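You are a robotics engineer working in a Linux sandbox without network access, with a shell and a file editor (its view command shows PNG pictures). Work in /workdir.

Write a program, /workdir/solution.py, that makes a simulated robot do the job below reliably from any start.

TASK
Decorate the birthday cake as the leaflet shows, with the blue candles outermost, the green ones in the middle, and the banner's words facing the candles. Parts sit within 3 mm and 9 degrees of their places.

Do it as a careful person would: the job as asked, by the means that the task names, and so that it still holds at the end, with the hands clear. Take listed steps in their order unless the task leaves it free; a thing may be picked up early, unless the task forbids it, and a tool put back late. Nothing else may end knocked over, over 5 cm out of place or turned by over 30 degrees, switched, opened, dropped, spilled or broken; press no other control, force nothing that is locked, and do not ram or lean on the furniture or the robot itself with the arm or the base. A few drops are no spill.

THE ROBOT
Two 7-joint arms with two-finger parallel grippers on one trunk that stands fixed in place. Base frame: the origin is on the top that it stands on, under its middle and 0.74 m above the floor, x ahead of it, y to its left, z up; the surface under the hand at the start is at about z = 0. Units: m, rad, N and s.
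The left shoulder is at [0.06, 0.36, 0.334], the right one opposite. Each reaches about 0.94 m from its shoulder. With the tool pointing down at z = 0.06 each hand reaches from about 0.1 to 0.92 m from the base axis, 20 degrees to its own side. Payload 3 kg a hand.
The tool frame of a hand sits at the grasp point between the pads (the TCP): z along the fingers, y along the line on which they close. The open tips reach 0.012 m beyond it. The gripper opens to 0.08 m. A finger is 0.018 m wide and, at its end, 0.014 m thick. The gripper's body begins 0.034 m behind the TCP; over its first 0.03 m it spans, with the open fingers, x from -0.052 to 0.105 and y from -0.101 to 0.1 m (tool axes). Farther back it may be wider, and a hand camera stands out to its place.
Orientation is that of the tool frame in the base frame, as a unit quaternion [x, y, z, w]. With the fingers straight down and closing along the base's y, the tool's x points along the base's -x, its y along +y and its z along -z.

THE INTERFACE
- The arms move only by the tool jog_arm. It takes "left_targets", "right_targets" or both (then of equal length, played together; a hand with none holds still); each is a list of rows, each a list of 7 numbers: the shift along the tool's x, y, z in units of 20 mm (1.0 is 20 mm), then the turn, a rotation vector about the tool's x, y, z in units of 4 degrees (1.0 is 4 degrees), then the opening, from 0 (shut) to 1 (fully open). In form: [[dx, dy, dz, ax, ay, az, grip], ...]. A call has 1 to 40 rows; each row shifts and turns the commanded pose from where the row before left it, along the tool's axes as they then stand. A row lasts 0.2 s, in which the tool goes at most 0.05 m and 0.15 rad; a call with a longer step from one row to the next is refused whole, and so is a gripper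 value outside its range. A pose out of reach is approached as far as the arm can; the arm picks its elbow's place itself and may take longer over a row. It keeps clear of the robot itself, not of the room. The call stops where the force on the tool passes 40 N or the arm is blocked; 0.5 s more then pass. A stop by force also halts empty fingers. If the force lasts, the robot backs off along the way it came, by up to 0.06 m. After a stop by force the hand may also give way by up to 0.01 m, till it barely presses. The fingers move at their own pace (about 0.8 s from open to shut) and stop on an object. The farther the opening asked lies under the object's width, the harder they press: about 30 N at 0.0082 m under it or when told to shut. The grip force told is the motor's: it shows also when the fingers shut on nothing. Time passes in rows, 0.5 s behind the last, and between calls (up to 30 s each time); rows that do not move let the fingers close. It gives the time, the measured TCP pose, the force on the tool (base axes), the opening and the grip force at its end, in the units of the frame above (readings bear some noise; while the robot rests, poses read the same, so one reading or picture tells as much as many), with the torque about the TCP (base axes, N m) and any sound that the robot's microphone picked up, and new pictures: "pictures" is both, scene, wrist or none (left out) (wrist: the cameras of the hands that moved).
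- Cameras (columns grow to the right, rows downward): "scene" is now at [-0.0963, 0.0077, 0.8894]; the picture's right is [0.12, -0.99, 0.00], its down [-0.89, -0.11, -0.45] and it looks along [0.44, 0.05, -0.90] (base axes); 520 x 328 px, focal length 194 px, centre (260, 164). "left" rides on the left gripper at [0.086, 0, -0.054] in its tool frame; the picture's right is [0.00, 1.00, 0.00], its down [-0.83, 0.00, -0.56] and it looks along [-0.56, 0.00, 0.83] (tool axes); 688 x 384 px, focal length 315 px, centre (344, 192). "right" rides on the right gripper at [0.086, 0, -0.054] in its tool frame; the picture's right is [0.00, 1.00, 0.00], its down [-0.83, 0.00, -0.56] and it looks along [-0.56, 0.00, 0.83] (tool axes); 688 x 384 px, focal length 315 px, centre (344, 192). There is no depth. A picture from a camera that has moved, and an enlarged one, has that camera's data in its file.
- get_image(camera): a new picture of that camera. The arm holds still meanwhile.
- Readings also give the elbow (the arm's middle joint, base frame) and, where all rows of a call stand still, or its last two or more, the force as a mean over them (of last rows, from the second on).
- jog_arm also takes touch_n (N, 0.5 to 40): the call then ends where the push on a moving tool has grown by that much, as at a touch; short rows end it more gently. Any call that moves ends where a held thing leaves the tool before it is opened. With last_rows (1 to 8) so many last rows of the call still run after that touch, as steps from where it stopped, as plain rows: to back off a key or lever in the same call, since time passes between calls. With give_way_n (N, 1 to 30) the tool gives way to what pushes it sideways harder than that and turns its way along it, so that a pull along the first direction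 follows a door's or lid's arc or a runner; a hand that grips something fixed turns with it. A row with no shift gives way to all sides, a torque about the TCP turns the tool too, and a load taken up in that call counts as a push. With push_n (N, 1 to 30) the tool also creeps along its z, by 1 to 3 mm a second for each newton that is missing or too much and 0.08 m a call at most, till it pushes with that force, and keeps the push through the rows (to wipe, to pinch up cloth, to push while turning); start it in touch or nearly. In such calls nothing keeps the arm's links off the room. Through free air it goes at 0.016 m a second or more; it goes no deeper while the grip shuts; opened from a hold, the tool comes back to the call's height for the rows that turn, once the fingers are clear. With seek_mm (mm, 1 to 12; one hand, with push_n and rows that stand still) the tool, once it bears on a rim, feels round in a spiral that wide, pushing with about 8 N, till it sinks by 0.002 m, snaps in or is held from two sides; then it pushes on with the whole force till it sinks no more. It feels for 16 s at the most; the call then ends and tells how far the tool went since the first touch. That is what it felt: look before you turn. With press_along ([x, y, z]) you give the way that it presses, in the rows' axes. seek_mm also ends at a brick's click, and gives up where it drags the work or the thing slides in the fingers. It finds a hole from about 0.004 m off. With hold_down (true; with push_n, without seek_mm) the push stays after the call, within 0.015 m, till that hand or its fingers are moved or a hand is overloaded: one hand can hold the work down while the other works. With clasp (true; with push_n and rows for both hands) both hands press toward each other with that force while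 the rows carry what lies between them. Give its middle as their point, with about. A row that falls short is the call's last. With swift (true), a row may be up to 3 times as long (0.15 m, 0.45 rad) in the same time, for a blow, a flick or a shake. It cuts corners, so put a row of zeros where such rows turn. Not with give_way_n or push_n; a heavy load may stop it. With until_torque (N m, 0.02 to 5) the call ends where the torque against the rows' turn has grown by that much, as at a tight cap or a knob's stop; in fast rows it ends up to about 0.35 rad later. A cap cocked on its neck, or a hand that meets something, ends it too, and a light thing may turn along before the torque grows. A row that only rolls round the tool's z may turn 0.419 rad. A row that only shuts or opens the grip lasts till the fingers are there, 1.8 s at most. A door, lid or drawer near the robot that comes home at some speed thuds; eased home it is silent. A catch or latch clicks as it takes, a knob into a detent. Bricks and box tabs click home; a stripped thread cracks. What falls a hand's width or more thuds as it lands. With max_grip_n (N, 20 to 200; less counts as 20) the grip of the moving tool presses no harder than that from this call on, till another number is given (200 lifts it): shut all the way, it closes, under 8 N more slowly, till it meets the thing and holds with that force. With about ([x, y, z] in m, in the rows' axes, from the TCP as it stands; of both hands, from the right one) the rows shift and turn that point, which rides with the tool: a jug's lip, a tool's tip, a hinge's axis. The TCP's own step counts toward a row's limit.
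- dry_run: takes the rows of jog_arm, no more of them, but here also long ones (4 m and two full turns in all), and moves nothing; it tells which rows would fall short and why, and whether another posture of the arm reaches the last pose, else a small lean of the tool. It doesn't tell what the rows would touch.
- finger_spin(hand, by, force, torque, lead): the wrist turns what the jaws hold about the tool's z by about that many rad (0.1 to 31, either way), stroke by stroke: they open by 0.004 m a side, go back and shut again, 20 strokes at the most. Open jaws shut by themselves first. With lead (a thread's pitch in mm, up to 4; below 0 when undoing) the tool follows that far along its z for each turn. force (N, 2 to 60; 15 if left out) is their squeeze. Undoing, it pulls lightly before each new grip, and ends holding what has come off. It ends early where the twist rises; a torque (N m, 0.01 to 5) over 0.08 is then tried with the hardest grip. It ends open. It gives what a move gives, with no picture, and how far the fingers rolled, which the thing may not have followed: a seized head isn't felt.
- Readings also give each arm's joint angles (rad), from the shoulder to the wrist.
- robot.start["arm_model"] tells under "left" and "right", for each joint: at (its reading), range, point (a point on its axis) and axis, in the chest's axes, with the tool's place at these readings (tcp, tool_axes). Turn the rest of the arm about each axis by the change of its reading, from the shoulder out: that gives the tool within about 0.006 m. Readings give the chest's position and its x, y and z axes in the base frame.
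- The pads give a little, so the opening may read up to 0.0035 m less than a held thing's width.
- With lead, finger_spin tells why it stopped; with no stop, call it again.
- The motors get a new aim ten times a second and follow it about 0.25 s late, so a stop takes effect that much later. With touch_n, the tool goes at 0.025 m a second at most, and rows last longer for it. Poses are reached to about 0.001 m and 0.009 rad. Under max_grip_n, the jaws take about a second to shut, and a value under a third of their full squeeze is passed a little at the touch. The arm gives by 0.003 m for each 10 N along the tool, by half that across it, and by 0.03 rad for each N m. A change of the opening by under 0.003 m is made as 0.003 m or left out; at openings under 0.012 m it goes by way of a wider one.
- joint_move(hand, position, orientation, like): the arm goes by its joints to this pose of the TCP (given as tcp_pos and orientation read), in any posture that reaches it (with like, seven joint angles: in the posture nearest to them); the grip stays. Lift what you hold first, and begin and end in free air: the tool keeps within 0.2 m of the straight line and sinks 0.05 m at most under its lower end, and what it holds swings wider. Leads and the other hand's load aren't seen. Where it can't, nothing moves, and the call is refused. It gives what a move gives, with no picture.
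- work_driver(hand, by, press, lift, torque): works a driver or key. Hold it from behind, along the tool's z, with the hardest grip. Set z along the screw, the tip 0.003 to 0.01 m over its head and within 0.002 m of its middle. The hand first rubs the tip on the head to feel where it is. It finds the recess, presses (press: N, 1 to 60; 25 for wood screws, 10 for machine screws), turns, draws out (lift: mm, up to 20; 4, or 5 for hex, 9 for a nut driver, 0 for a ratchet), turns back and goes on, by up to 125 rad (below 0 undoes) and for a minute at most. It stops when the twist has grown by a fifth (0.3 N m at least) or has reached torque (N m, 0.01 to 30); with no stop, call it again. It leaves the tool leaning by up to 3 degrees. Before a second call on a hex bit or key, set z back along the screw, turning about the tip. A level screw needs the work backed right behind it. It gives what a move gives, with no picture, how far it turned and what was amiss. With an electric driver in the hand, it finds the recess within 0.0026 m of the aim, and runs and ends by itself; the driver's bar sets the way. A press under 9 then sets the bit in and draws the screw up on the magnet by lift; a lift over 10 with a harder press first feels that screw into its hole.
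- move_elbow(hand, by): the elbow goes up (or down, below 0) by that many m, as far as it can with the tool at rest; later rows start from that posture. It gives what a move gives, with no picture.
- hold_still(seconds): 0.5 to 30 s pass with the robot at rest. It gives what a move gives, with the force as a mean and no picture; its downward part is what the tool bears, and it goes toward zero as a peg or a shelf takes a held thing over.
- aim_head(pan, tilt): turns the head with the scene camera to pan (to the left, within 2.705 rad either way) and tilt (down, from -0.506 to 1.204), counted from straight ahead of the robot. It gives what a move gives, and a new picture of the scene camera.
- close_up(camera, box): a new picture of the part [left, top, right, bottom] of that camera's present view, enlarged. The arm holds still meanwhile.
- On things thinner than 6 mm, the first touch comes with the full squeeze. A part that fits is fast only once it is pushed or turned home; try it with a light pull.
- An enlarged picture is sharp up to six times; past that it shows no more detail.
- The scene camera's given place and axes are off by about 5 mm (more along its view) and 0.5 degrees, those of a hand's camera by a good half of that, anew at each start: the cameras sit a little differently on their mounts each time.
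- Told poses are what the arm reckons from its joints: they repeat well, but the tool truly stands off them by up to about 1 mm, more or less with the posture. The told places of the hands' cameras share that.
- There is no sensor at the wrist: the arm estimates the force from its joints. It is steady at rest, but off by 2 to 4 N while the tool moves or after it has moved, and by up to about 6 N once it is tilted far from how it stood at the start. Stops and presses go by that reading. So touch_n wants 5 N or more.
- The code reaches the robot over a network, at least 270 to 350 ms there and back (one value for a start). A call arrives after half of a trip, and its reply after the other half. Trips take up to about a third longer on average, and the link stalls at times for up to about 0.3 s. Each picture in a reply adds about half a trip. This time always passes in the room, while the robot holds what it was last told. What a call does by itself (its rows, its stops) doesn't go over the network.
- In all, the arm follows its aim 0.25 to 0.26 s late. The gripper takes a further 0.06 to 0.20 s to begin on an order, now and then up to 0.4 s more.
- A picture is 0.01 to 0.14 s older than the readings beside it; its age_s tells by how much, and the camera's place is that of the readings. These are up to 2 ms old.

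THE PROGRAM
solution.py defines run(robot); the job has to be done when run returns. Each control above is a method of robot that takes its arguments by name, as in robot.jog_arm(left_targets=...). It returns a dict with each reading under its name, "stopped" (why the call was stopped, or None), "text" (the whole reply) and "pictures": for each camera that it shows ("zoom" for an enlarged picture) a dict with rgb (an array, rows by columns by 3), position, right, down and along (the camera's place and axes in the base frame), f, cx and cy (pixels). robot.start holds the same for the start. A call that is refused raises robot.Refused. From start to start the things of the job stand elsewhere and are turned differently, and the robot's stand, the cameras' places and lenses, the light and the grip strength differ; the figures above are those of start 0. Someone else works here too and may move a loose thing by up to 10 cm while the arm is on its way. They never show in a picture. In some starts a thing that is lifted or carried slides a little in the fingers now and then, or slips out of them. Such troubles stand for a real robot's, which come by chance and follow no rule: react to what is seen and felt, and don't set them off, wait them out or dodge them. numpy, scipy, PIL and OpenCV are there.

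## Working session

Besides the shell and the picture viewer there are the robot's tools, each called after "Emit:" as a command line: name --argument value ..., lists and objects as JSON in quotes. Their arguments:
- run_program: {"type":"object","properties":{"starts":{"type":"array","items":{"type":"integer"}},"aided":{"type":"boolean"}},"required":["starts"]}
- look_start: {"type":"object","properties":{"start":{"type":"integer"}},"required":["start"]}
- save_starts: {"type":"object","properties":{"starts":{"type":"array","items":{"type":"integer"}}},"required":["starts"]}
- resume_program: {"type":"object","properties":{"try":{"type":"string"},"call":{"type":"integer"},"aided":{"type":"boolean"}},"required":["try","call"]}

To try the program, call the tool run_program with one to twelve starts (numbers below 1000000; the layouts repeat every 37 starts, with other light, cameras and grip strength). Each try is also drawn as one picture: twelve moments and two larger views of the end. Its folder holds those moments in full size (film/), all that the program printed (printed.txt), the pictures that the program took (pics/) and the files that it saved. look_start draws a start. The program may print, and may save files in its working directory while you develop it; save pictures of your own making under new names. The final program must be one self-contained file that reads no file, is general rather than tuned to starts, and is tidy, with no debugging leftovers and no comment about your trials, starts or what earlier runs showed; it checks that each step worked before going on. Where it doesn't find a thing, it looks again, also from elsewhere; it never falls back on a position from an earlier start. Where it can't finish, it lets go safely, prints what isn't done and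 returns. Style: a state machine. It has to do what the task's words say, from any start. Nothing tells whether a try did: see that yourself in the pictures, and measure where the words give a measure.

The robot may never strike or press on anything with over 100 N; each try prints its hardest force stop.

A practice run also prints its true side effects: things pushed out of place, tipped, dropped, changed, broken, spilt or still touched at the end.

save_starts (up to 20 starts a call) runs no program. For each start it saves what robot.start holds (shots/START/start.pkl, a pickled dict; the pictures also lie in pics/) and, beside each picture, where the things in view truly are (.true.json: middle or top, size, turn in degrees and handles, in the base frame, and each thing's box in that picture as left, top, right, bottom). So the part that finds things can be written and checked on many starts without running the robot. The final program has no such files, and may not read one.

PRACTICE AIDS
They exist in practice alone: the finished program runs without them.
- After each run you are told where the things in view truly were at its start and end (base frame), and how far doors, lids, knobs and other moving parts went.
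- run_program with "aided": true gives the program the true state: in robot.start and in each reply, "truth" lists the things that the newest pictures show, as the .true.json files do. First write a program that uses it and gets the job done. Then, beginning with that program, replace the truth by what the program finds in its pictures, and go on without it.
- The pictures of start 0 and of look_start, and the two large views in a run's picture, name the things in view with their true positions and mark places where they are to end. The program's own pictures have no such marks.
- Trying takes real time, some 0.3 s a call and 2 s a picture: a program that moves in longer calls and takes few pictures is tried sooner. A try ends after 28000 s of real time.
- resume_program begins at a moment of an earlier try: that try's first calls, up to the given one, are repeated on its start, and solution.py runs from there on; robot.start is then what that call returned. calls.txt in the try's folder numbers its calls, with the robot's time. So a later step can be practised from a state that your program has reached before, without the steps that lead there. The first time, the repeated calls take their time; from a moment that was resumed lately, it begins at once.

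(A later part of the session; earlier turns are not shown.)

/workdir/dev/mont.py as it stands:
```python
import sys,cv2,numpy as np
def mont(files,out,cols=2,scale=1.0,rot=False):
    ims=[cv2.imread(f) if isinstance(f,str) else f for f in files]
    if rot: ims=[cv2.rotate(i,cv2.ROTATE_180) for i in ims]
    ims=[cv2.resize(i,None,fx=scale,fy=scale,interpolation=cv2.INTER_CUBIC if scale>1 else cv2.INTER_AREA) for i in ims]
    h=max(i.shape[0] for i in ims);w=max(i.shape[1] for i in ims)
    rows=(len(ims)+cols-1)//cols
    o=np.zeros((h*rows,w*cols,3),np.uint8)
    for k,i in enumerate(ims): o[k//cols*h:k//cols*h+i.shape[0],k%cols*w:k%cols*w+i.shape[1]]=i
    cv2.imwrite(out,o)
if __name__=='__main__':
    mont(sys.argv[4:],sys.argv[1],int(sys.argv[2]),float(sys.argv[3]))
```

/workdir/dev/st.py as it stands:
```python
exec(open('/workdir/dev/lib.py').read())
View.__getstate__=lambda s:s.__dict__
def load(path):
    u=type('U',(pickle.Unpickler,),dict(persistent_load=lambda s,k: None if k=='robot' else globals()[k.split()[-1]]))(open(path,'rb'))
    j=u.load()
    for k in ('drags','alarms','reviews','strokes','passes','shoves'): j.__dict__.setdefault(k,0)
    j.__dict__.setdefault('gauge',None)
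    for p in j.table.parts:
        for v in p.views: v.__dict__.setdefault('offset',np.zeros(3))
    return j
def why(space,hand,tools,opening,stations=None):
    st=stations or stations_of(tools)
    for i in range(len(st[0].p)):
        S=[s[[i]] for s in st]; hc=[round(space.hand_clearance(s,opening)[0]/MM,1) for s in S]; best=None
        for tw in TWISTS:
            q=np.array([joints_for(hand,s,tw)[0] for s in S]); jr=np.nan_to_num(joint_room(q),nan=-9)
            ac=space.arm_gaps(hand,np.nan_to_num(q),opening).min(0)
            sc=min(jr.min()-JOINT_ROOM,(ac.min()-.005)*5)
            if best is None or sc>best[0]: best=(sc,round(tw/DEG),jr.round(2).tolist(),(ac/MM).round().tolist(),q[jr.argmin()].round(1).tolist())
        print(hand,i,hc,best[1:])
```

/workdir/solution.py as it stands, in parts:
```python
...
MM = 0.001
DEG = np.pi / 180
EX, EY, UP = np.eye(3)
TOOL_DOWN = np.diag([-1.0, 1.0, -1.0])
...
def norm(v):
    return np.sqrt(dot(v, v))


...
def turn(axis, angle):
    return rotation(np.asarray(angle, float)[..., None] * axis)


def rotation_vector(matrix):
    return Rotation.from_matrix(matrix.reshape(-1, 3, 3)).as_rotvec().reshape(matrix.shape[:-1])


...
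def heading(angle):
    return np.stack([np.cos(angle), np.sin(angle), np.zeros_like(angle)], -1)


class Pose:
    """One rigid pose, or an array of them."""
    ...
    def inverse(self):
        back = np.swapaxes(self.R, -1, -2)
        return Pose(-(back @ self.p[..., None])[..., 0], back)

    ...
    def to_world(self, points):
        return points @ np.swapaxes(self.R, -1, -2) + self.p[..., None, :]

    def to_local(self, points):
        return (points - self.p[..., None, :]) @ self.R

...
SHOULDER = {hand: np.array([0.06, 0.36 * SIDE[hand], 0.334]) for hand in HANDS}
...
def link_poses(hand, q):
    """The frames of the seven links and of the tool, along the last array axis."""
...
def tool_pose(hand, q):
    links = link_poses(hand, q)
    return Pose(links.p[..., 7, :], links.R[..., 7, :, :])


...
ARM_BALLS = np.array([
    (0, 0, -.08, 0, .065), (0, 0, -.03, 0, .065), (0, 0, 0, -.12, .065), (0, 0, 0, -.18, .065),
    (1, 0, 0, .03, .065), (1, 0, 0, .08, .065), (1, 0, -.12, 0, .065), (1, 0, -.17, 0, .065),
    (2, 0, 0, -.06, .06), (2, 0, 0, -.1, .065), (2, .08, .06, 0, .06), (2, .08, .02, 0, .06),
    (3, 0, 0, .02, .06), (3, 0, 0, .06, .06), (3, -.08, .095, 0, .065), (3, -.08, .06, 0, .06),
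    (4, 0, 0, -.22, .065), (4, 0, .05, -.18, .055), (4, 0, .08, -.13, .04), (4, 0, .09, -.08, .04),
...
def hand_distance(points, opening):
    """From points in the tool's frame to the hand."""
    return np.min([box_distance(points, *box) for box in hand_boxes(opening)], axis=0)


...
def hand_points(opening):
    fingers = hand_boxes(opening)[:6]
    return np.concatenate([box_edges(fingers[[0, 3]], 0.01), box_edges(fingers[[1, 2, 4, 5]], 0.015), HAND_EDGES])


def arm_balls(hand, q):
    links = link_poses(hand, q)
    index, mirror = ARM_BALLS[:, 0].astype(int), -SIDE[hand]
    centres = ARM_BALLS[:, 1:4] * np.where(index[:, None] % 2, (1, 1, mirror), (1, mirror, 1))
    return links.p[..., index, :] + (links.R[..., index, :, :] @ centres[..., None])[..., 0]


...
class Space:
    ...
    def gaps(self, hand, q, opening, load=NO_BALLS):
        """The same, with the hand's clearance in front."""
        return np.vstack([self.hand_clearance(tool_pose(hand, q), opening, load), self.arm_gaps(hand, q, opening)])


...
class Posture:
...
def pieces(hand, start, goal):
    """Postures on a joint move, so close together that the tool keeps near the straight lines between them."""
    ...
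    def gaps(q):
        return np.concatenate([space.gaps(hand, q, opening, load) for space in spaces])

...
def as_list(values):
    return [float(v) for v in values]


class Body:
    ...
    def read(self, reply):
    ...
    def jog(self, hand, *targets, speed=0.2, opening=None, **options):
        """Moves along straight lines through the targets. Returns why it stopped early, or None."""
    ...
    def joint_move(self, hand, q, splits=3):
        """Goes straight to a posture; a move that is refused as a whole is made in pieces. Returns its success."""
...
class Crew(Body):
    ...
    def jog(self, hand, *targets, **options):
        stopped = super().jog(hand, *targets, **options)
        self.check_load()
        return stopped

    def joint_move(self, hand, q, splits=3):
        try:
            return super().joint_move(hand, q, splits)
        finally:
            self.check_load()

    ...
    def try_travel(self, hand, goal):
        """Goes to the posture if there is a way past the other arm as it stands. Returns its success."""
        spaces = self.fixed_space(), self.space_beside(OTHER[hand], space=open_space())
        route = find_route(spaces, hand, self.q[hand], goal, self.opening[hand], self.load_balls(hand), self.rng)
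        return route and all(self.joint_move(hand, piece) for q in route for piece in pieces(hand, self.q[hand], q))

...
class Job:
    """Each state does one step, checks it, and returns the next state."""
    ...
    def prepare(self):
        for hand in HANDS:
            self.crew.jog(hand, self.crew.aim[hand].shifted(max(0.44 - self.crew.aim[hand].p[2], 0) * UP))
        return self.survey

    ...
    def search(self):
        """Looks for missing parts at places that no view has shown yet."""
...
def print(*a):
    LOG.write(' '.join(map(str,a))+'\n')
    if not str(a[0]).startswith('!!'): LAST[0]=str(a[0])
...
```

```bash
cd /workdir; cat src/g_table.py
```

```text
# ---------------------------------------------------------------- what is known of the table

MAST = (-0.1, 0.0, 0.11, 1.0)
ARM_BASES = [Thing(ARM_BASE_SHAPE, Pose(shoulder * (1, 1, 0))) for shoulder in SHOULDER.values()]


@dataclass(eq=False)
class Part(Thing):
    kind: Kind
    colour: str
    base: Thing = None  # the stand or the cake that it stands in
    views: list = field(default_factory=list)  # of it, as it lies loose
    failures: int = 0
    is_stuck: bool = None  # whether it lies where no fingers get at it


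@dataclass(eq=False)
class Seat:
    """A place on the cake, in a hole or on other seats' parts, or else a hole in the stand."""
    kind: Kind
    spot: tuple
    colour: str
    on: tuple = ()
    in_stand: bool = False
    part: Part = None
    failures: int = 0

    @property
    def sink(self):
        return STAND_SINK if self.in_stand else self.kind.sink

    def __str__(self):
        return f"the {self.colour} {self.kind.name} " + ("in the stand" if self.in_stand else f"at {self.spot} mm")


def leaflet_seats():
    roses = [Seat(ROSE, spot, ROSE.colour) for spot in ROSE_SPOTS]
    posts = [Seat(POST, spot, POST.colour) for spot in POST_SPOTS]
    banner = Seat(BANNER, (0, POST_SPOTS[0][1]), BANNER.colour, tuple(posts))
    stars = [Seat(STAR, post.spot, STAR.colour, (post,)) for post in posts]
    holders = [Seat(HOLDER, spot, HOLDER.colour) for spot in CANDLE_SPOTS]
    candles = [Seat(CANDLE, holder.spot, CANDLE_SPOTS[holder.spot], (holder,)) for holder in holders]
    return [*roses, *posts, banner, *stars, *holders, *candles]


def places(xs, ys, step, yaws=(0.0,)):
    return np.stack(grid(np.arange(*xs, step), np.arange(*ys, step), np.asarray(yaws)), -1)


def flat_freedom(thing, shift, spin):
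    return Freedom(thing.pose.p, [shift * EX, shift * EY, 0.5 * MM * UP], [spin * UP])


def part_freedom(kind, pose, shift, rise, tilt, spin=None, pivot=None):
    """Shifts over the table and upward, tilts of the axis and, unless the part is round, turns about it."""
    turns = [tilt * pose.x, tilt * pose.y] + ([] if kind.is_round else [(spin or tilt) * pose.z])
    pivot = pose.at(*kind.shape.centroid) if pivot is None else pivot
    return Freedom(pivot, [shift * EX, shift * EY, rise * UP], turns)


def mouths_of(marks):
    return np.array([mark.pose.at(0, 0, mark.shape.corners[:, 2].max(initial=0)) for mark in marks])


def colour_share(thing, colour, view):
    """How much of a thing's visible body shows the colour."""
    inside = [solid.middle + share * (solid.corners - solid.middle) for share in (0.15, 0.3, 0.45, 0.6, 0.75)
              for solid in thing.shape.solids if solid.hull.volume > 200 * MM ** 3]
    points = thing.pose.to_world(np.concatenate(inside))
    pixels = view.project(points[view.without(thing).shows(points)])
    return view.sample(view.mask("grey" if colour == "white" else colour), pixels).mean() if len(pixels) else 0.0


def wall_distance(views, outward, distances, line):
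    """At which of the distances the dark table meets a light wall along the line, and how clearly."""
    lines, total, count = distances[:, None, None] * outward + line, 0, 10
    for view in views:
        seen = view.contains(view.project(lines), 4)
        wall, table = (view.sample(view.mask("light"), view.project(lines + by * outward)) for by in (0.008, -0.008))
        total, count = total + (np.clip((wall - table) / 0.25, -1, 1) * seen).sum(1), count + seen.sum(1)
    return distances[np.argmax(total / count)], np.max(total / count)


def clusters(points, area, least_area):
    """The middles of the thickest heaps of points, each of which stands for an area."""
    while len(points):
        some = points[::len(points) // 300 + 1]
        near = norm(some[:, None] - points) < 0.014
        heap = points[near[near.sum(1).argmax()]]
        if len(heap) * area < least_area:
            return
        yield heap.mean(0)
        points = points[norm(points - heap.mean(0)) > 0.022]


class Table:
    def __init__(self, rng):
        self.rng = rng
        self.cake = self.stand = None
        self.boards, self.leaflets, self.clutter, self.parts = [], [], [], []
        self.seats = leaflet_seats()
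        self.back_wall, self.right_wall = 0.69, -0.52

    @property
    def blocks(self):
        return [thing for thing in (self.stand, *self.boards, *self.clutter) if thing]

    @property
    def loose_parts(self):
        return [part for part in self.parts if not part.base]

    def space(self, without=()):
        space = Space(np.array([-0.5, self.right_wall, 0]), np.array([self.back_wall, 1.3, 1.4]), [MAST])
        for base in ARM_BASES:
            space.drums.append((*base.pose.p[:2], 0.08, 0.14))
            space.boxes.append((base.pose, np.array([-0.16, -0.098, 0]), np.array([0.025, 0.098, 0.025])))
        if not (self.cake and self.stand and self.leaflets):
            space.boxes += [(Pose(), np.array([x, -2, 0]), np.array([1, 2, top])) for x, top in ((0.4, 0.28), (0.1, 0.2))]
            return space
        space.drums += [(*self.cake.pose.p[:2], 0.101, CAKE_TOP), (*self.cake.pose.p[:2], 0.111, 0.023),
                        (*self.cake.pose.p[:2], DRUM_RADIUS + MM, 0.013)]
        space.boxes += [(thing.pose, thing.shape.corners.min(0), thing.shape.corners.max(0)) for thing in self.blocks]
        for leaflet in self.leaflets:
            slope = leaflet.pose @ Pose(-0.096 * EX, turn(EY, 36 * DEG))
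            space.boxes.append((slope, np.array([-0.008, -0.217, -0.006]), np.array([0.25, 0.217, 0.335])))
        space.balls = np.concatenate([moved_balls(self.cake.pose, BEADS), moved_balls(self.stand.pose, PEGS)] + [
            moved_balls(part.pose, part.shape.balls) for part in self.parts if part not in without])
        return space

    def screens(self, without=()):
        things = [self.cake, *self.blocks, *self.leaflets, *ARM_BASES, *self.parts]
        beads = [Balls(moved_balls(self.cake.pose, BEADS))] if self.cake else []
        return [thing for thing in things if thing and thing not in without] + beads

    def ground(self, points):
        """The height of what a part would lie on."""
        height = np.where(norm(points[..., :2] - self.cake.pose.p[:2]) < 0.098, CAKE_TOP, 0.0)
        for board in (self.stand, *self.boards):
            size = board.shape.corners.max(0)
            height = np.where((np.abs(board.pose.to_local(points)[..., :2]) < size[:2]).all(-1), size[2], height)
        return height

    def is_on_cake(self, part):
        return norm(part.middle[:2] - self.cake.pose.p[:2]) < 0.1

    def on_table(self, points):
        return box_distance(points, np.array([0.03, self.right_wall, -1]), np.array([self.back_wall, 1.0, 1])) < 0

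    def shift(self, thing, pose):
        """Notes a new pose of the cake or the stand; what stands in it goes along."""
        motion = pose @ thing.pose.inverse()
        for moved in [thing] + [part for part in self.parts if part.base is thing]:
            moved.pose = motion @ moved.pose

    def marks(self, seat):
        """What the seat's part goes into or onto."""
        mouth = Pose((*MM * np.array(seat.spot), STAND_TOP if seat.in_stand else CAKE_TOP))
        return [under.part for under in seat.on] or [Thing(Shape(hole(seat.kind)), self.base_of(seat).pose @ mouth)]

    def base_of(self, seat):
        return self.stand if seat.in_stand else self.cake

    def home_of(self, part):
        """The seat in the stand that a part stands in."""
        return Seat(part.kind, tuple(self.stand.pose.inverse().at(*part.pose.p)[:2] / MM), part.colour, in_stand=True)

    def seat_pose(self, seat, marks):
        mouths = mouths_of(marks)
        axis = unit(np.mean([mark.pose.z for mark in marks], axis=0) + 0.3 * UP)
        along = mouths[1] - mouths[0] if len(marks) > 1 else self.cake.pose.x
        across = unit(np.cross(axis, along * (1, 1, 0)))
        axes = np.stack([np.cross(across, axis), across, axis], -1)
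        return Pose(mouths.mean(0) - (seat.kind.mouth + seat.sink) * axis, axes)

    def before(self, seat):
        """The table as it will be when it is the seat's turn, and that seat on it."""
        table, index = copy(self), self.seats.index(seat)
        table.seats, table.parts = leaflet_seats(), []
        for done in table.seats[:index]:
            done.part = Part(done.kind.shape, table.seat_pose(done, table.marks(done)), done.kind, done.colour)
            table.parts.append(done.part)
        return table, table.seats[index]

    def spare_parts(self, kind, colour):
        seated = [seat.part for seat in self.seats]
        return [part for part in self.parts if (part.kind, part.colour) == (kind, colour) and part not in seated]

    def missing(self):
        """The kinds and colours of which fewer parts are known than the cake needs."""
        wanted = [(seat.kind, seat.colour) for seat in self.seats if not seat.part]
        return [sort for sort in dict.fromkeys(wanted) if len(self.spare_parts(*sort)) < wanted.count(sort)]

    # ------------------------------------------------------------ the large things

    def has_moved(self, thing, view):
        """Whether the view ought to show the cake or a board well, but does not show it in its place."""
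        pattern = RING_PATTERN if thing is self.cake else BOARD_PATTERN
        seen = np.all([view.without(thing).shows(thing.pose.to_world(side), 3 * MM) for side in (pattern.on, pattern.off)],
                      axis=0)
        if seen.mean() < 0.4:
            return False
        shown = Pattern(pattern.colour, pattern.on[seen], pattern.off[seen])
        here = np.array([[*thing.pose.p[:2], thing.pose.yaw]])
        return shown.matches([view], here, self.rng, spread=(0.002, 0.002, 0.01))[0][1] < 0.25

    def find_cake(self, views):
        (pose, score), = RING_PATTERN.matches(views, places((0.12, 0.65), (-0.7, 0.7), 0.007), self.rng,
                                              spread=(0.004, 0.004, 0))
        return pose.p if score > 0.4 else None

    def fit_cake(self, centre, views):
        """Finds how the cake is turned, from its open holes and from the parts that stand in the others."""
        solids = []
        for seat in self.seats:
            if seat.part:
                pose = self.cake.pose.inverse() @ seat.part.pose
                solids += [Solid(pose.to_world(s.corners) / MM, 0.5) for s in seat.part.shape.solids]
            elif not seat.on:
                solids.append(Solid(hole(seat.kind, seat.spot).corners / MM + CAKE_TOP / MM * UP, 0.3))
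        freedom = Freedom(centre, [2.5 * MM * EX, 2.5 * MM * EY], [5 * DEG * UP])
        seeds = [(Pose(centre, turn(UP, yaw)), freedom) for yaw in circle(30)]
        fit = best_fits(Shape(*solids), seeds, views, self.rng, 4)[0]
        if fit.quality < 0.5:
            return False
        if self.cake:
            self.shift(self.cake, fit.pose)
        self.cake = self.cake or Thing(CAKE_SHAPE, fit.pose)
        return True

    def find_boards(self, views):
        """Tells the wooden boards apart: the stand has the banner on it, a bare one is low, others may be high."""
        found = BOARD_PATTERN.matches(views, places((0.12, 0.65), (-0.8, 1.05), 0.016, DEG * np.arange(0, 90, 10)),
                                      self.rng, 4)
        turned = [pose @ Pose(R=turn(UP, circle(4))) for pose, score in found if score > 0.35]
        if not turned:
            return
        poses = join(turned)
        if self.stand:
            distance, angle = poses.gap_to(self.stand.pose)
            if distance.min() < 0.13:
                self.shift(self.stand, poses[np.argmin(distance + 0.01 * angle)])
        elif (banners := BANNER_PATTERN.scores(poses, views)).max() > 0.06:
            self.stand = Thing(STAND_SHAPE, poses[banners.argmax()])
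            self.parts += [Part(kind.shape, self.stand.pose @ Pose(MM * np.array(at)), kind, kind.colour, self.stand)
                           for kind, at in STOCK]
        if self.stand:
            self.refit_board(self.stand, views)
            boards = [self.other_board(poses, views) for poses in turned if norm(poses.p[0] - self.stand.pose.p) > 0.12]
            self.boards = boards + [old for old in self.boards if all(norm(old.pose.p - b.pose.p) > 0.12 for b in boards)]

    def other_board(self, poses, views):
        top = poses[0].to_world(places((-0.07, 0.071), (-0.07, 0.071), 0.005) + 0.03 * UP)
        wood = [view.sample(view.mask("wood"), view.project(top[view.shows(top)])) for view in views]
        if np.concatenate(wood).mean() < 0.93:
            return Thing(RACK_SHAPE, poses[0])
        seeds = [(poses[i], flat_freedom(Thing(BOARD_SHAPE, poses[i]), 3 * MM, 2 * DEG)) for i in (0, 1)]
        return Thing(BOARD_SHAPE, best_fits(BOARD_SHAPE, seeds, views, self.rng)[0].pose)

    def refit_board(self, board, views):
        views = [view.without(board) for view in views]
        fit = fit_pose(board.shape, board.pose, flat_freedom(board, 3 * MM, 1.5 * DEG), views, self.rng)
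        if fit.quality > 0.45 and sum(fit.seen) > 150:
            self.shift(board, Pose(fit.pose.p * (1, 1, 0), fit.pose.R))

    def find_leaflets(self, views):
        found = LEAFLET_PATTERN.matches(views, places((0.5, 0.75), (-0.5, 1.25), 0.008, DEG * np.arange(-12, 13, 3)),
                                        self.rng, 2, (0.005, 0.005, 0.02), apart=0.43)
        self.leaflets = [Thing(LEAFLET_SHAPE, pose) for pose, score in found if score > 0.25]

    def find_walls(self, views):
        back, score = wall_distance(views, EX, np.arange(0.6, 0.86, 0.002), np.arange(-0.5, 1, 0.01)[:, None] * EY)
        if score > 0.22:
            self.back_wall = back - 0.012
        right, score = wall_distance(views, -EY, np.arange(0.45, 1.1, 0.002), np.arange(0.05, 0.65, 0.01)[:, None] * EX)
        self.right_wall = 0.012 - right if score > 0.5 else min(self.stand.pose.p[1] - 0.25, self.right_wall)

    def find_clutter(self, views):
        """Flat things of other kits, known by their brown colour."""
        self.clutter = []
        for view in views:
            pixels = np.argwhere(cv2.morphologyEx(view.mask("brown"), cv2.MORPH_OPEN, np.ones((2, 2))))[:, ::-1]
            points = view.on_level(pixels, 0.01)
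            points = points[self.on_table(points) & in_sight(view.in_way + self.screens(), points, view.pose.p, 0.006)]
            cells = np.zeros((200, 400), np.uint8)
            cells[tuple((points[:, :2] / 0.005 + (0, 200)).astype(int).clip(0, (199, 399)).T)] = 1
            count, labels = cv2.connectedComponents(cv2.dilate(cells, np.ones((5, 5))))
            for label in range(1, count):
                spots = (np.argwhere(cells & (labels == label)) + (0.5, -199.5)) * 0.005
                (x, y), size, yaw = cv2.minAreaRect(np.float32(spots))
                if len(spots) > 40:
                    half = np.array(size) / 2 / MM + 6
                    self.clutter.append(Thing(Shape(block((*-half, 0), (*half, 35))), flat_pose(x, y, yaw * DEG)))

    def read_candle_colours(self, view):
        """Shares out the colours that are still needed among the candles in the stand."""
        candles = [part for part in self.parts if part.kind is CANDLE and part.base is self.stand]
        colours = [seat.colour for seat in self.seats if seat.kind is CANDLE]
        shares = [{colour: colour_share(part, colour, view) for colour in set(colours)} for part in candles]
        best = max(permutations(colours, len(candles)), key=lambda order: sum(map(dict.get, shares, order)))
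        for part, colour in zip(candles, best):
            part.colour = colour

    # ------------------------------------------------------------ loose parts

    def stray_spots(self, view, colour):
        """Where the view shows the colour on the table with no known thing to account for it."""
        step = int(view.f / FOCAL_LENGTH + 0.3)
        pixels = step * np.argwhere(view.mask(colour)[::step, ::step])[:, ::-1]
        screens = view.in_way + self.screens()
        for level in (0.0, *{board.shape.corners[:, 2].max() for board in (self.stand, *self.boards)}, CAKE_TOP):
            points = view.on_level(pixels, level + 0.005)
            points = points[(self.ground(points) == level) & self.on_table(points)]
            points = points[in_sight(screens, points, view.pose.p, 0.004)]
            if len(points) and level < 0.1:
                area = (step / view.scale_at(points.mean(0))) ** 2
                yield from clusters(points, area, 60 * MM * MM)

    def grounded(self, shape, pose, view):
        """The pose, moved along the line of sight till the shape rests on what is under it."""
        centre = pose.at(*shape.centroid)
        height = centre[2] - pose.to_world(shape.corners)[:, 2].min() + self.ground(centre[None])[0]
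        return pose.shifted(view.on_level(view.project(centre), height) - centre)

    def loose_freedom(self, kind, pose, shift, tilt):
        """A part next to an edge may lean on it, and so lie higher."""
        around = pose.at(*kind.shape.centroid) + 0.016 * heading(circle(12))
        return part_freedom(kind, pose, shift, 5 * MM if np.ptp(self.ground(around)) else 0.6 * MM, tilt)

    def fit_loose(self, kind, spot, views, rivals=()):
        """The likeliest fit out of all ways in which a part can lie at a spot that the first view showed."""
        level, fits = self.ground(spot[None])[0], list(rivals)
        for tilt in kind.rests:
            rest, seeds = turn(EX, tilt * DEG), []
            height = level - ((kind.shape.corners - kind.shape.centroid) @ rest.T)[:, 2].min()
            centre = views[0].on_level(views[0].project(spot), height)
            for axes in turn(UP, circle(4 + int(14 * abs(np.sin(tilt * DEG))))) @ rest:
                pose = Pose(centre - axes @ kind.shape.centroid, axes)
                seeds.append((pose, self.loose_freedom(kind, pose, 0.15 * kind.shape.radius, 7 * DEG)))
            fits += best_fits(kind.shape, seeds, views, self.rng, 2)
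        return max(fits, key=lambda fit: fit.evidence - kind.oddness(fit.pose))


class Search:
    """The places on the table that no picture has shown yet, when parts are thought to lie round a middle."""

    def __init__(self, table, middle):
        self.middle, self.looks = middle * (1, 1, 0), 0
        spots = places((0.04, table.back_wall), (table.right_wall, 0.85), 0.015) + 0.008 * UP
        spots[:, 2] += table.ground(spots)
        self.spots = spots[table.space(table.parts).distance(spots) > 0.004]

    def note(self, view):
        self.spots = self.spots[~view.shows(self.spots, 0.003)]

    def next_points(self):
        """Takes out the likeliest patch of places; None when no likely ones are left."""
        weights = np.exp(-(norm(self.spots - self.middle) / 0.25) ** 2)
        if weights.sum() < 1:
            return None
        near = norm(self.spots[:, None] - self.spots) < 0.07
        patch = near[np.argmax(near @ weights)]
        points, self.spots = self.spots[patch], self.spots[~patch]
        self.looks += 1
        return points[::len(points) // 10 + 1]
```

```bash
cd /workdir; for r in 014_start2 015_start0 016_start0; do echo == $r; ls runs/$r; grep -c dry_run runs/$r/calls.txt; head -c 1500 runs/$r/printed.txt; echo; done; cat dev/probe3.py | head -50
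```

```text
== 014_start2
calls.txt
film
film.png
pics
printed.txt
solution.py
1
{'left_tcp_pos': [0.4963, 0.1461, 0.3311], 'left_orientation': [-0.445, -0.072, 0.654, -0.607], 'left_joint angles': [-0.037, 0.607, 0.075, 1.986, 1.403, 2.391, -3.025], 'right_tcp_pos': [0.4678, 0.1058, 0.3636], 'right_orientation': [-0.205, 0.858, 0.313, 0.353], 'right_joint angles': [2.574, -0.134, -1.738, 2.424, -0.105, -0.278, 0.414]}
every row is in reach
time: 193.2
left_tcp_pos: [0.4963, 0.1459, 0.3311]
left_orientation: [-0.445, -0.072, 0.654, -0.607]
left_contact_force: [-0.8, 0.6, 6.2]
left_moment: [0.55, -0.05, -0.07]
left_opening: 0.0033
left_gripper_force: 23.7
left_joint angles: [-0.037, 0.607, 0.075, 1.988, 1.403, 2.391, -3.025]
left_elbow: [0.3081, 0.3629, 0.547]
right_tcp_pos: [0.4804, 0.1262, 0.3479]
right_orientation: [-0.205, 0.858, 0.311, 0.353]
right_contact_force: [1.6, 0.9, -0.7]
right_moment: [0.07, 0.18, 0.17]
right_opening: 0.0383
right_gripper_force: 0.0
right_joint angles: [2.862, -0.632, -1.632, 2.128, 1.213, -0.564, -1.115]
right_elbow: [0.2661, -0.3331, 0.5859]
right joints allow a turn about the tool's z of: [3.142, -2.443]
chest position: [-0.0001, 0.0, 0.334]
chest axes: [[1.0, 0.0001, 0.0], [-0.0001, 1.0, 0.0], [0.0, 0.0, 1.0]]
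head pan, tilt: [-0.03, 1.114]

== 015_start0
calls.txt
film
film.png
pics
printed.txt
solution.py
4
right ((0.4, 0.1, 0.2), (0.36, 0.31, 0.03), (0.16, 0.31, 0.03)) right hand would fall short: row 26, 27, 28, 29, 30, 31, 32, 33, 34, 35, 36 (row 26: the arm would meet the robot's body; short by 0.008 m and 0.0 rad; no clear posture reaches the last pose from here)
right ((0.4, 0.1, 0.2), (0.2, 0.1, 0.03), (0.2, 0.35, 0.03)) right hand would fall short: row 29, 30, 31, 32, 33, 34, 35, 36 (row 29: the arm would meet the robot's body; short by 0.014 m and 0.0 rad; no clear posture reaches the last pose from here)
left ((0.5, 0.4, 0.2), (0.38, 0.36, 0.015), (0.18, 0.36, 0.015)) left hand would fall short: row 28, 29, 30, 31, 32, 33, 34, 35, 36 (row 28: joint 4, 6 at its end (1 is at the shoulder); short by 0.012 m and 0.0 rad; no clear posture reaches the last pose from here)
left ((0.5, 0.4, 0.2), (0.38, 0.36, 0.015), (0.18, 0.36, 0.015)) left hand would fall short: row 31, 32, 33, 34, 35, 36 (row 31: the arm would meet the robot's body; short by 0.01 m and 0.0 rad; no clear posture reaches the last pose from here)

== 016_start0
calls.txt
film
film.png
pics
printed.txt
solution.py
17
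r -55 0 0 row 22  meet the robot's body r=0.215 near=0.108 [108 -16 -86]
r -55 0 30 row 29  meet the robot's body r=0.165 near=0.097 [108 -16 -47]
r -55 60 0 row 25  meet the robot's body r=0.195 near=0.090 [  33  105 -112]
r -55 60 30 row 30  meet the robot's body r=0.158 near=0.093 [ 22 103 -31]
r -55 120 0 row 25  meet the robot's body r=0.193 near=0.088 [ -33  105 -112]
r -55 120 30 row 30  meet the robot's body r=0.156 near=0.091 [-22 103 -31]
r -55 180 0 row 30  meet the robot's body r=0.158 near=0.103 [-55   0 -84]
r -55 180 30 row 33 uld meet the other arm r=0.135 near=0.108 [-55   0 -43]
l 0 0 20 row 25  meet the robot's body r=0.195 near=0.110 [108 -16 -47]
l 0 0 45 row 33  meet the robot's body r=0.136 near=0.094 [108 -16 -47]
l 0 90 20 row 25  meet the robot's body r=0.195 near=0.108 [  0 103 -31]
l 0 90 45 row 32  meet the robot's body r=0.145 near=0.094 [  0 103 -31]
l 0 170 20 row 31 (1 is at the shoulder) r=0.152 near=0.114 [-55  19 -43]
l 0 170 45 row 36  meet the robot's body r=0.112 near=0.099 [-6 20 12]
r -15 90 0 row 23  meet the robot's body r=0.209 near=0.105 [   0  105 -112]
r -15 140 0 row 30  meet the robot's body r=0.159 near=0.089 [ -33  105 -112]
r -15 180 0 row 30  meet the robot's body r=0.157 near=0.102 [-55   0 -84]

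import pickle,time
class Rec:
    """records every picture with the arm state"""
    def __init__(s,body):
        s.b=body; s.n=0; s.tag=''
        orig=body.view_from
        def vf(camera,picture):
            d=dict(camera=camera,picture=dict(picture),tag=s.tag,aim={h:(body.aim[h].p,body.aim[h].R) for h in HANDS},tool={h:(body.tool[h].p,body.tool[h].R) for h in HANDS},q=dict(body.q),opening=dict(body.opening))
            pickle.dump(d,open(f'rec{s.n:03d}.pkl','wb')); s.n+=1
            return orig(camera,picture)
        body.view_from=vf
def truth_space(things):
    T={t['name']:t for t in things}
    P=lambda t:flat_pose(t['centre'][0],t['centre'][1],t['yaw']*DEG)
    st=T['candle stand']; c=T['birthday cake']['centre']
    sp=Space(np.array([-.5,min(st['centre'][1]-.25,-.52),0]),np.array([.735,1.2,1.2]))
    sp.drums+=[(c[0],c[1],.106,.096),(c[0],c[1],.126,.02),(0.06,.36,.09,.3),(0.06,-.36,.09,.3),(-.1,0,.07,1.)]
    sp.boxes+=[(P(st),np.array([-.095,-.09,0]),np.array([.095,.09,.16]))]
    lf=P(T['cake leaflet'])@Pose((0,-.0965,0),turn(EX,-36*DEG))
    sp.boxes+=[(lf,np.array([-.21,0,0]),np.array([.21,.1,.33]))]
    sp.boxes+=[(Pose((0,c[1]+.5,0)),np.array([0.15,0,0]),np.array([.5,1,.12])),(Pose((0,c[1]+.6,0)),np.array([0.5,0,0]),np.array([.8,1,.27]))]
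    return sp
rng=np.random.default_rng(0)
def goto(b,sp,h,poses,cost=0.,least=.015,load=NO_BALLS,stations=()):
    o=OTHER[h]; s=sp.with_arm(o,b.q[o],b.opening[o]); t=time.time()
    for p in postures(s,h,[poses,*stations],b.opening[h],cost,b.q[h],least=least,most=5,load=load):
        r=find_route(s,h,b.q[h],p.q[0],b.opening[h],load,rng)
        if r:
            t1=time.time()
            try:
                for q in r: b.joint_move(h,q)
            except Trouble as e: print('TROUBLE',e); return None
            print(h,'goto',np.round(b.aim[h].p,3),'n',len(r),'plan %.1f move %.1f'%(t1-t,time.time()-t1),'dq %.2f'%np.abs(b.q[h]-r[-1]).max(),'err',np.round((b.tool[h].p-b.aim[h].p)*1000,1),np.round(b.tool[h].gap_to(b.aim[h])[1]/DEG,2))
            return p
    print(h,'no way'); return None
def look(b,sp,h,X,d,dist,yaw=None,spread=.5,jit=.1):
    n=300
    eyes=X+unit(unit(np.array(d))+jit*rng.normal(size=(n,3)))*dist
    T=view_poses(X,eyes,rng,spread)
    cost=angle_between(T.z,-UP)**2*.5+(0 if yaw is None else wrap(T.yaw-yaw)**2)
    return goto(b,sp,h,T,cost)
def home(b,sp,h):
    x,y,a=grid([.38,.42,.46],[.36,.42,.5],[0.])
    return goto(b,sp,h,Pose(np.stack([x,y*SIDE[h],0*x+.42],-1),TOOL_DOWN),cost=-y)
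```

```bash
cd /workdir; cat > dev/probe4.py <<'E'

import re
def run(robot):
    job=Job(robot); crew=job.crew; job.prepare()
    def rows_to(start,targets):
        poses=[start]+targets
        return [as_list([*s.p/.02,*rotation_vector(s.R)/(4*DEG),.3]) for s in (a.inverse()@b for a,b in zip(poses,poses[1:]))]
    out=[]
    B=33*DEG; base=SHOULDER['right']*(1,1,0)
    crew.jog('left',opening=.024)
    crew.jog('left',Pose((.35,.1,.45),TOOL_DOWN))
    for name,q in (('side',[B-np.pi/2,-.3,0,1.6,0,1.5,0]),('back',[B,-.9,-1.2,1.6,0,1.5,0]),('away',[B-np.pi+.0,.5,1.8,1.8,0,1.5,0])):
        q=np.array(q)
        print(name,tool_pose('right',q).p.round(2))
        try: print(crew.try_travel('right',q) )
        except Trouble as e: print(e)
        print(crew.q['right'])
        for z in (.10,.15):
          for yaw in (-17,0,33-90,33,33+90,163):
            R=turn(UP,(yaw+90)*DEG)@TOOL_DOWN
            # long axis along yaw
            a=Pose((.36,-.1,.3),R); line=[Pose(base+r*heading(B)+z*UP,R) for r in np.arange(.26,.11,-.004)]
            rep=robot.dry_run(left_targets=rows_to(crew.aim['left'],[a]+line))
            t=rep['text'].split('\n')[0]; m=re.search(r'\(row (\d+): (.*?); short by ([\d.]+)',t)
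            if m:
                i=int(m[1])-2; tool=line[max(i,0)]
                balls=arm_balls('right',crew.q['right']); gaps=hand_distance(tool.to_local(balls),.024)-ARM_BALLS[:,4]
                pts=tool.to_world(hand_points(.024)); rr=norm((pts-base)[:,:2]); k=rr.argmin()
                print(f"  z{z} yaw{yaw} row{i} r={norm((tool.p-base)[:2]):.3f} {m[2][-22:]} {m[3]} ball{gaps.argmin()} gap={gaps.min()/MM:.0f} near={rr[k]:.3f}@{pts[k,2]:.2f}")
            else: print('  ',z,yaw,t[:150])
E
cat src/*.py dev/probe4.py > solution.py; python -m py_compile solution.py; cat dev/lib.py; python - <<'E'
exec(open('/workdir/dev/st.py').read())
B=33*DEG
for q in ([B-np.pi/2,-.3,0,1.6,0,1.5,0],[B,-.9,-1.2,1.6,0,1.5,0],[B-np.pi+.0,.5,1.8,1.8,0,1.5,0]):
    q=np.array(q); print(link_poses('right',q).p[[3,4,7]].round(2), tool_pose('right',q).z.round(2))
print((turn(UP,73*DEG)@TOOL_DOWN).round(2))
E
```

```text
import glob,os
_src=''.join(open(f).read() for f in sorted(glob.glob('/workdir/src/*.py')))
open('/workdir/dev/_all.py','w').write(_src)
exec(compile(_src,'/workdir/dev/_all.py','exec'))
import pickle,json,time
np.set_printoptions(suppress=True,linewidth=170,precision=4)
import sys; sys.path.insert(0,'/workdir/dev')
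from mont import mont
def recs(run,tag=None):
    out=[]
    for f in sorted(glob.glob(run+'/rec*.pkl')):
        d=pickle.load(open(f,'rb')); d['file']=f
        if tag is None or d['tag']==tag or (tag.endswith('*') and d['tag'].startswith(tag[:-1])): out.append(d)
    return out
def rview(d,err=None):
    p=d['picture']; return View(told_pose(p)@(err or Pose()),p['f'],np.array([p['cx'],p['cy']])-.5,p['rgb'])
def bgr(rgb,g=1.0): return np.clip(rgb[:,:,::-1]*g,0,255).astype(np.uint8).copy()
def pview(run,name):
    d=pickle.load(open(f'{run}/{name}.pkl','rb')); p=list(d['pictures'].values())[0]
    return View(told_pose(p),p['f'],np.array([p['cx'],p['cy']])-.5,p['rgb']),{t['name']:t for t in d['truth']}
def draw(im,view,shape,pose,shift=0,col=(0,255,0)):
    o=shape.outline(pose,view)
    for u,v in view.project(pose.to_world(o.points))+shift: cv2.circle(im,(int(u*8),int(v*8)),8,col,-1,cv2.LINE_AA,3)
    return im
def edge_image(view):
    return view.edge_distance.min(0)==0
def told_pose(picture):
    axes = np.stack([picture["right"], picture["down"], picture["along"]], -1)
    return Pose(picture["position"], Rotation.from_matrix(axes).as_matrix())


def survey(s):
    out=pickle.load(open(f'/workdir/runs/007_start{s}/survey.pkl','rb')); T={}
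    for d in out:
        d['view']=View(Pose(d['p'],d['R']),d['f'],d['c'],d['rgb']); d['tviews']=[View(Pose(d['p'],d['R']),*t) for t in d['tiles']]
        for t in d['truth']: T[(t['name'],tuple(t['centre']))]=t
    return out,list(T.values())
SURVEYED=[0, 3, 4, 6, 8, 9, 11, 13, 16, 17, 18, 19]
[[ 0.05 -0.35  0.66]
 [ 0.24 -0.64  0.84]
 [ 0.32 -0.77  0.68]] [ 0.18 -0.28 -0.94]
[[-0.09 -0.55  0.55]
 [ 0.13 -0.83  0.71]
 [ 0.33 -0.81  0.61]] [ 0.69  0.4  -0.61]
[[-0.01 -0.5   0.62]
 [ 0.27 -0.78  0.66]
 [ 0.39 -0.76  0.47]] [ 0.29  0.37 -0.88]
[[-0.29 -0.96  0.  ]
 [-0.96  0.29  0.  ]
 [ 0.    0.   -1.  ]]
```

```bash
cd /workdir; python - <<'E'
s=open('dev/probe4.py').read()
s=s.replace("[B-np.pi/2,-.3,0,1.6,0,1.5,0]","[B-np.pi/2,-.3,.5,1.8,0,1.3,0]").replace("[B,-.9,-1.2,1.6,0,1.5,0]","[B,-.6,-.7,1.8,0,1.5,0]").replace("[B-np.pi+.0,.5,1.8,1.8,0,1.5,0]","[B-np.pi+.0,.5,2.4,1.8,0,1.5,0]").replace("crew.try_travel('right',q)","all(crew.joint_move('right',p) for p in pieces('right',crew.q['right'],q))")
open('dev/probe4.py','w').write(s)
exec(open('/workdir/dev/st.py').read())
B=33*DEG
for q in ([B-np.pi/2,-.3,.5,1.8,0,1.3,0],[B,-.6,-.7,1.8,0,1.5,0],[B-np.pi+.0,.5,2.4,1.8,0,1.5,0]):
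    q=np.array(q); print(link_poses('right',q).p[[3,4,7]].round(2), tool_pose('right',q).z.round(2))
E
cat src/*.py dev/probe4.py > solution.py; python -m py_compile solution.py
```

```text
[[ 0.08 -0.32  0.66]
 [ 0.42 -0.49  0.75]
 [ 0.53 -0.59  0.58]] [ 0.2  -0.27 -0.94]
[[-0.02 -0.47  0.63]
 [ 0.33 -0.55  0.79]
 [ 0.48 -0.49  0.64]] [ 0.33  0.33 -0.88]
[[ 0.01 -0.46  0.64]
 [ 0.37 -0.54  0.77]
 [ 0.51 -0.5   0.6 ]] [ 0.25  0.29 -0.92]
```

Emit:
run_program --starts '[41]'

```text
start 41: the program ran to its end; ended at 33 s after 44 calls; force stops 0; side effects: none; picture: runs/021_start41/film.png
truly, at the start (base frame, m): birthday cake middle [0.261, -0.261, 0.047], turned 0.0 degrees; sugar rose middle [0.489, -0.146, 0.021], turned 14.0 degrees; sugar rose middle [0.406, -0.099, 0.02], turned -21.0 degrees; sugar rose middle [0.501, -0.237, 0.021], turned 34.0 degrees; candle holder middle [0.333, -0.08, 0.012], turned -7.0 degrees; candle holder middle [0.399, -0.365, 0.008], turned -136.0 degrees; candle holder middle [0.312, 0.217, 0.012], turned 170.0 degrees; candle holder middle [0.514, 0.117, 0.013], turned 97.0 degrees; blue candle middle [0.26, -0.539, 0.043], turned -96.0 degrees; green candle middle [0.267, -0.479, 0.043], turned -96.0 degrees; yellow candle middle [0.254, -0.599, 0.043], turned -96.0 degrees; striped banner post middle [0.356, -0.473, 0.081], turned -96.0 degrees; striped banner post middle [0.339, -0.623, 0.081], turned -96.0 degrees; birthday banner middle [0.306, -0.544, 0.038], turned -96.0 degrees; gold star middle [0.353, -0.521, 0.048], turned -96.0 degrees; gold star middle [0.347, -0.577, 0.048], turned -96.0 degrees
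truly, at the end (base frame, m): birthday cake middle [0.261, -0.261, 0.047], turned 0.0 degrees; sugar rose middle [0.489, -0.146, 0.021], turned 14.0 degrees; sugar rose middle [0.406, -0.099, 0.02], turned -21.0 degrees; sugar rose middle [0.501, -0.237, 0.021], turned 34.0 degrees; candle holder middle [0.312, 0.217, 0.012], turned 170.0 degrees; candle holder middle [0.514, 0.117, 0.013], turned 97.0 degrees; striped banner post middle [0.356, -0.473, 0.081], turned -96.0 degrees; striped banner post middle [0.339, -0.623, 0.081], turned -96.0 degrees; birthday banner middle [0.306, -0.544, 0.038], turned -96.0 degrees; gold star middle [0.353, -0.521, 0.048], turned -96.0 degrees; gold star middle [0.347, -0.577, 0.048], turned -96.0 degrees; rose stand middle [0.357, 0.055, 0.015], turned -90.0 degrees
l5 gap=1 near=0.086@0.24
  z0.15 yaw33 row-1 r=0.260  meet the robot's body 0.04 ball5 gap=18 near=0.155@0.26
  z0.15 yaw123 row15 r=0.200 uld meet the other arm 0.004 ball5 gap=8 near=0.145@0.23
  z0.15 yaw163 row17 r=0.192 uld meet the other arm 0.006 ball5 gap=-18 near=0.116@0.26
back [ 0.48 -0.49  0.64]
True
[ 0.539 -0.585 -0.682  1.799  0.023  1.499 -0.021]
  z0.1 yaw-17 row14 r=0.204 uld meet the other arm 0.004 ball3 gap=60 near=0.125@0.19
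  z0.1 yaw0 row0 r=0.260  meet the robot's body 0.109 ball2 gap=92 near=0.157@0.21
  z0.1 yaw-57 row16 r=0.196  meet the robot's body 0.005 ball3 gap=23 near=0.089@0.19
  z0.1 yaw33 row-1 r=0.260  meet the robot's body 0.04 ball2 gap=90 near=0.155@0.21
  z0.1 yaw123 row27 r=0.152  meet the robot's body 0.005 ball3 gap=32 near=0.097@0.18
  z0.1 yaw163 row26 r=0.156  meet the robot's body 0.004 ball2 gap=22 near=0.087@0.21
  z0.15 yaw-17 row12 r=0.212 uld meet the other arm 0.004 ball5 gap=63 near=0.132@0.24
  z0.15 yaw0 row0 r=0.260  meet the robot's body 0.099 ball2 gap=92 near=0.157@0.26
  z0.15 yaw-57 row23 r=0.168 uld meet the other arm 0.004 ball2 gap=-5 near=0.062@0.24
  z0.15 yaw33 row-1 r=0.260  meet the robot's body 0.04 ball2 gap=90 near=0.155@0.26
  z0.15 yaw123 row36 r=0.116 uld meet the other arm 0.004 ball2 gap=-4 near=0.061@0.23
  z0.15 yaw163 row33 r=0.128  meet the robot's body 0.004 ball5 gap=-12 near=0.061@0.32
away [ 0.51 -0.5   0.6 ]
True
[-2.463  0.548  2.347  1.798 -0.065  1.504  0.054]
  z0.1 yaw-17 row12 r=0.212 uld meet the other arm 0.004 ball3 gap=67 near=0.132@0.19
  z0.1 yaw0 row0 r=0.260  meet the robot's body 0.109 ball2 gap=92 near=0.157@0.21
  z0.1 yaw-57 row16 r=0.196  meet the robot's body 0.005 ball3 gap=23 near=0.089@0.19
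  z0.1 yaw33 row-1 r=0.260  meet the robot's body 0.04 ball2 gap=90 near=0.155@0.21
  z0.1 yaw123 row27 r=0.152  meet the robot's body 0.005 ball3 gap=32 near=0.097@0.18
  z0.1 yaw163 row26 r=0.156  meet the robot's body 0.004 ball2 gap=22 near=0.087@0.21
  z0.15 yaw-17 row13 r=0.208 uld meet the other arm 0.003 ball2 gap=63 near=0.128@0.24
  z0.15 yaw0 row0 r=0.260  meet the robot's body 0.099 ball2 gap=92 near=0.157@0.26
  z0.15 yaw-57 row21 r=0.176 uld meet the other arm 0.006 ball2 gap=3 near=0.070@0.24
  z0.15 yaw33 row-1 r=0.260  meet the robot's body 0.04 ball2 gap=90 near=0.155@0.26
  z0.15 yaw123 row34 r=0.124 uld meet the other arm 0.004 ball2 gap=4 near=0.069@0.23
  z0.15 yaw163 row31 r=0.136 uld meet the other arm 0.004 ball0 gap=4 near=0.069@0.32
```

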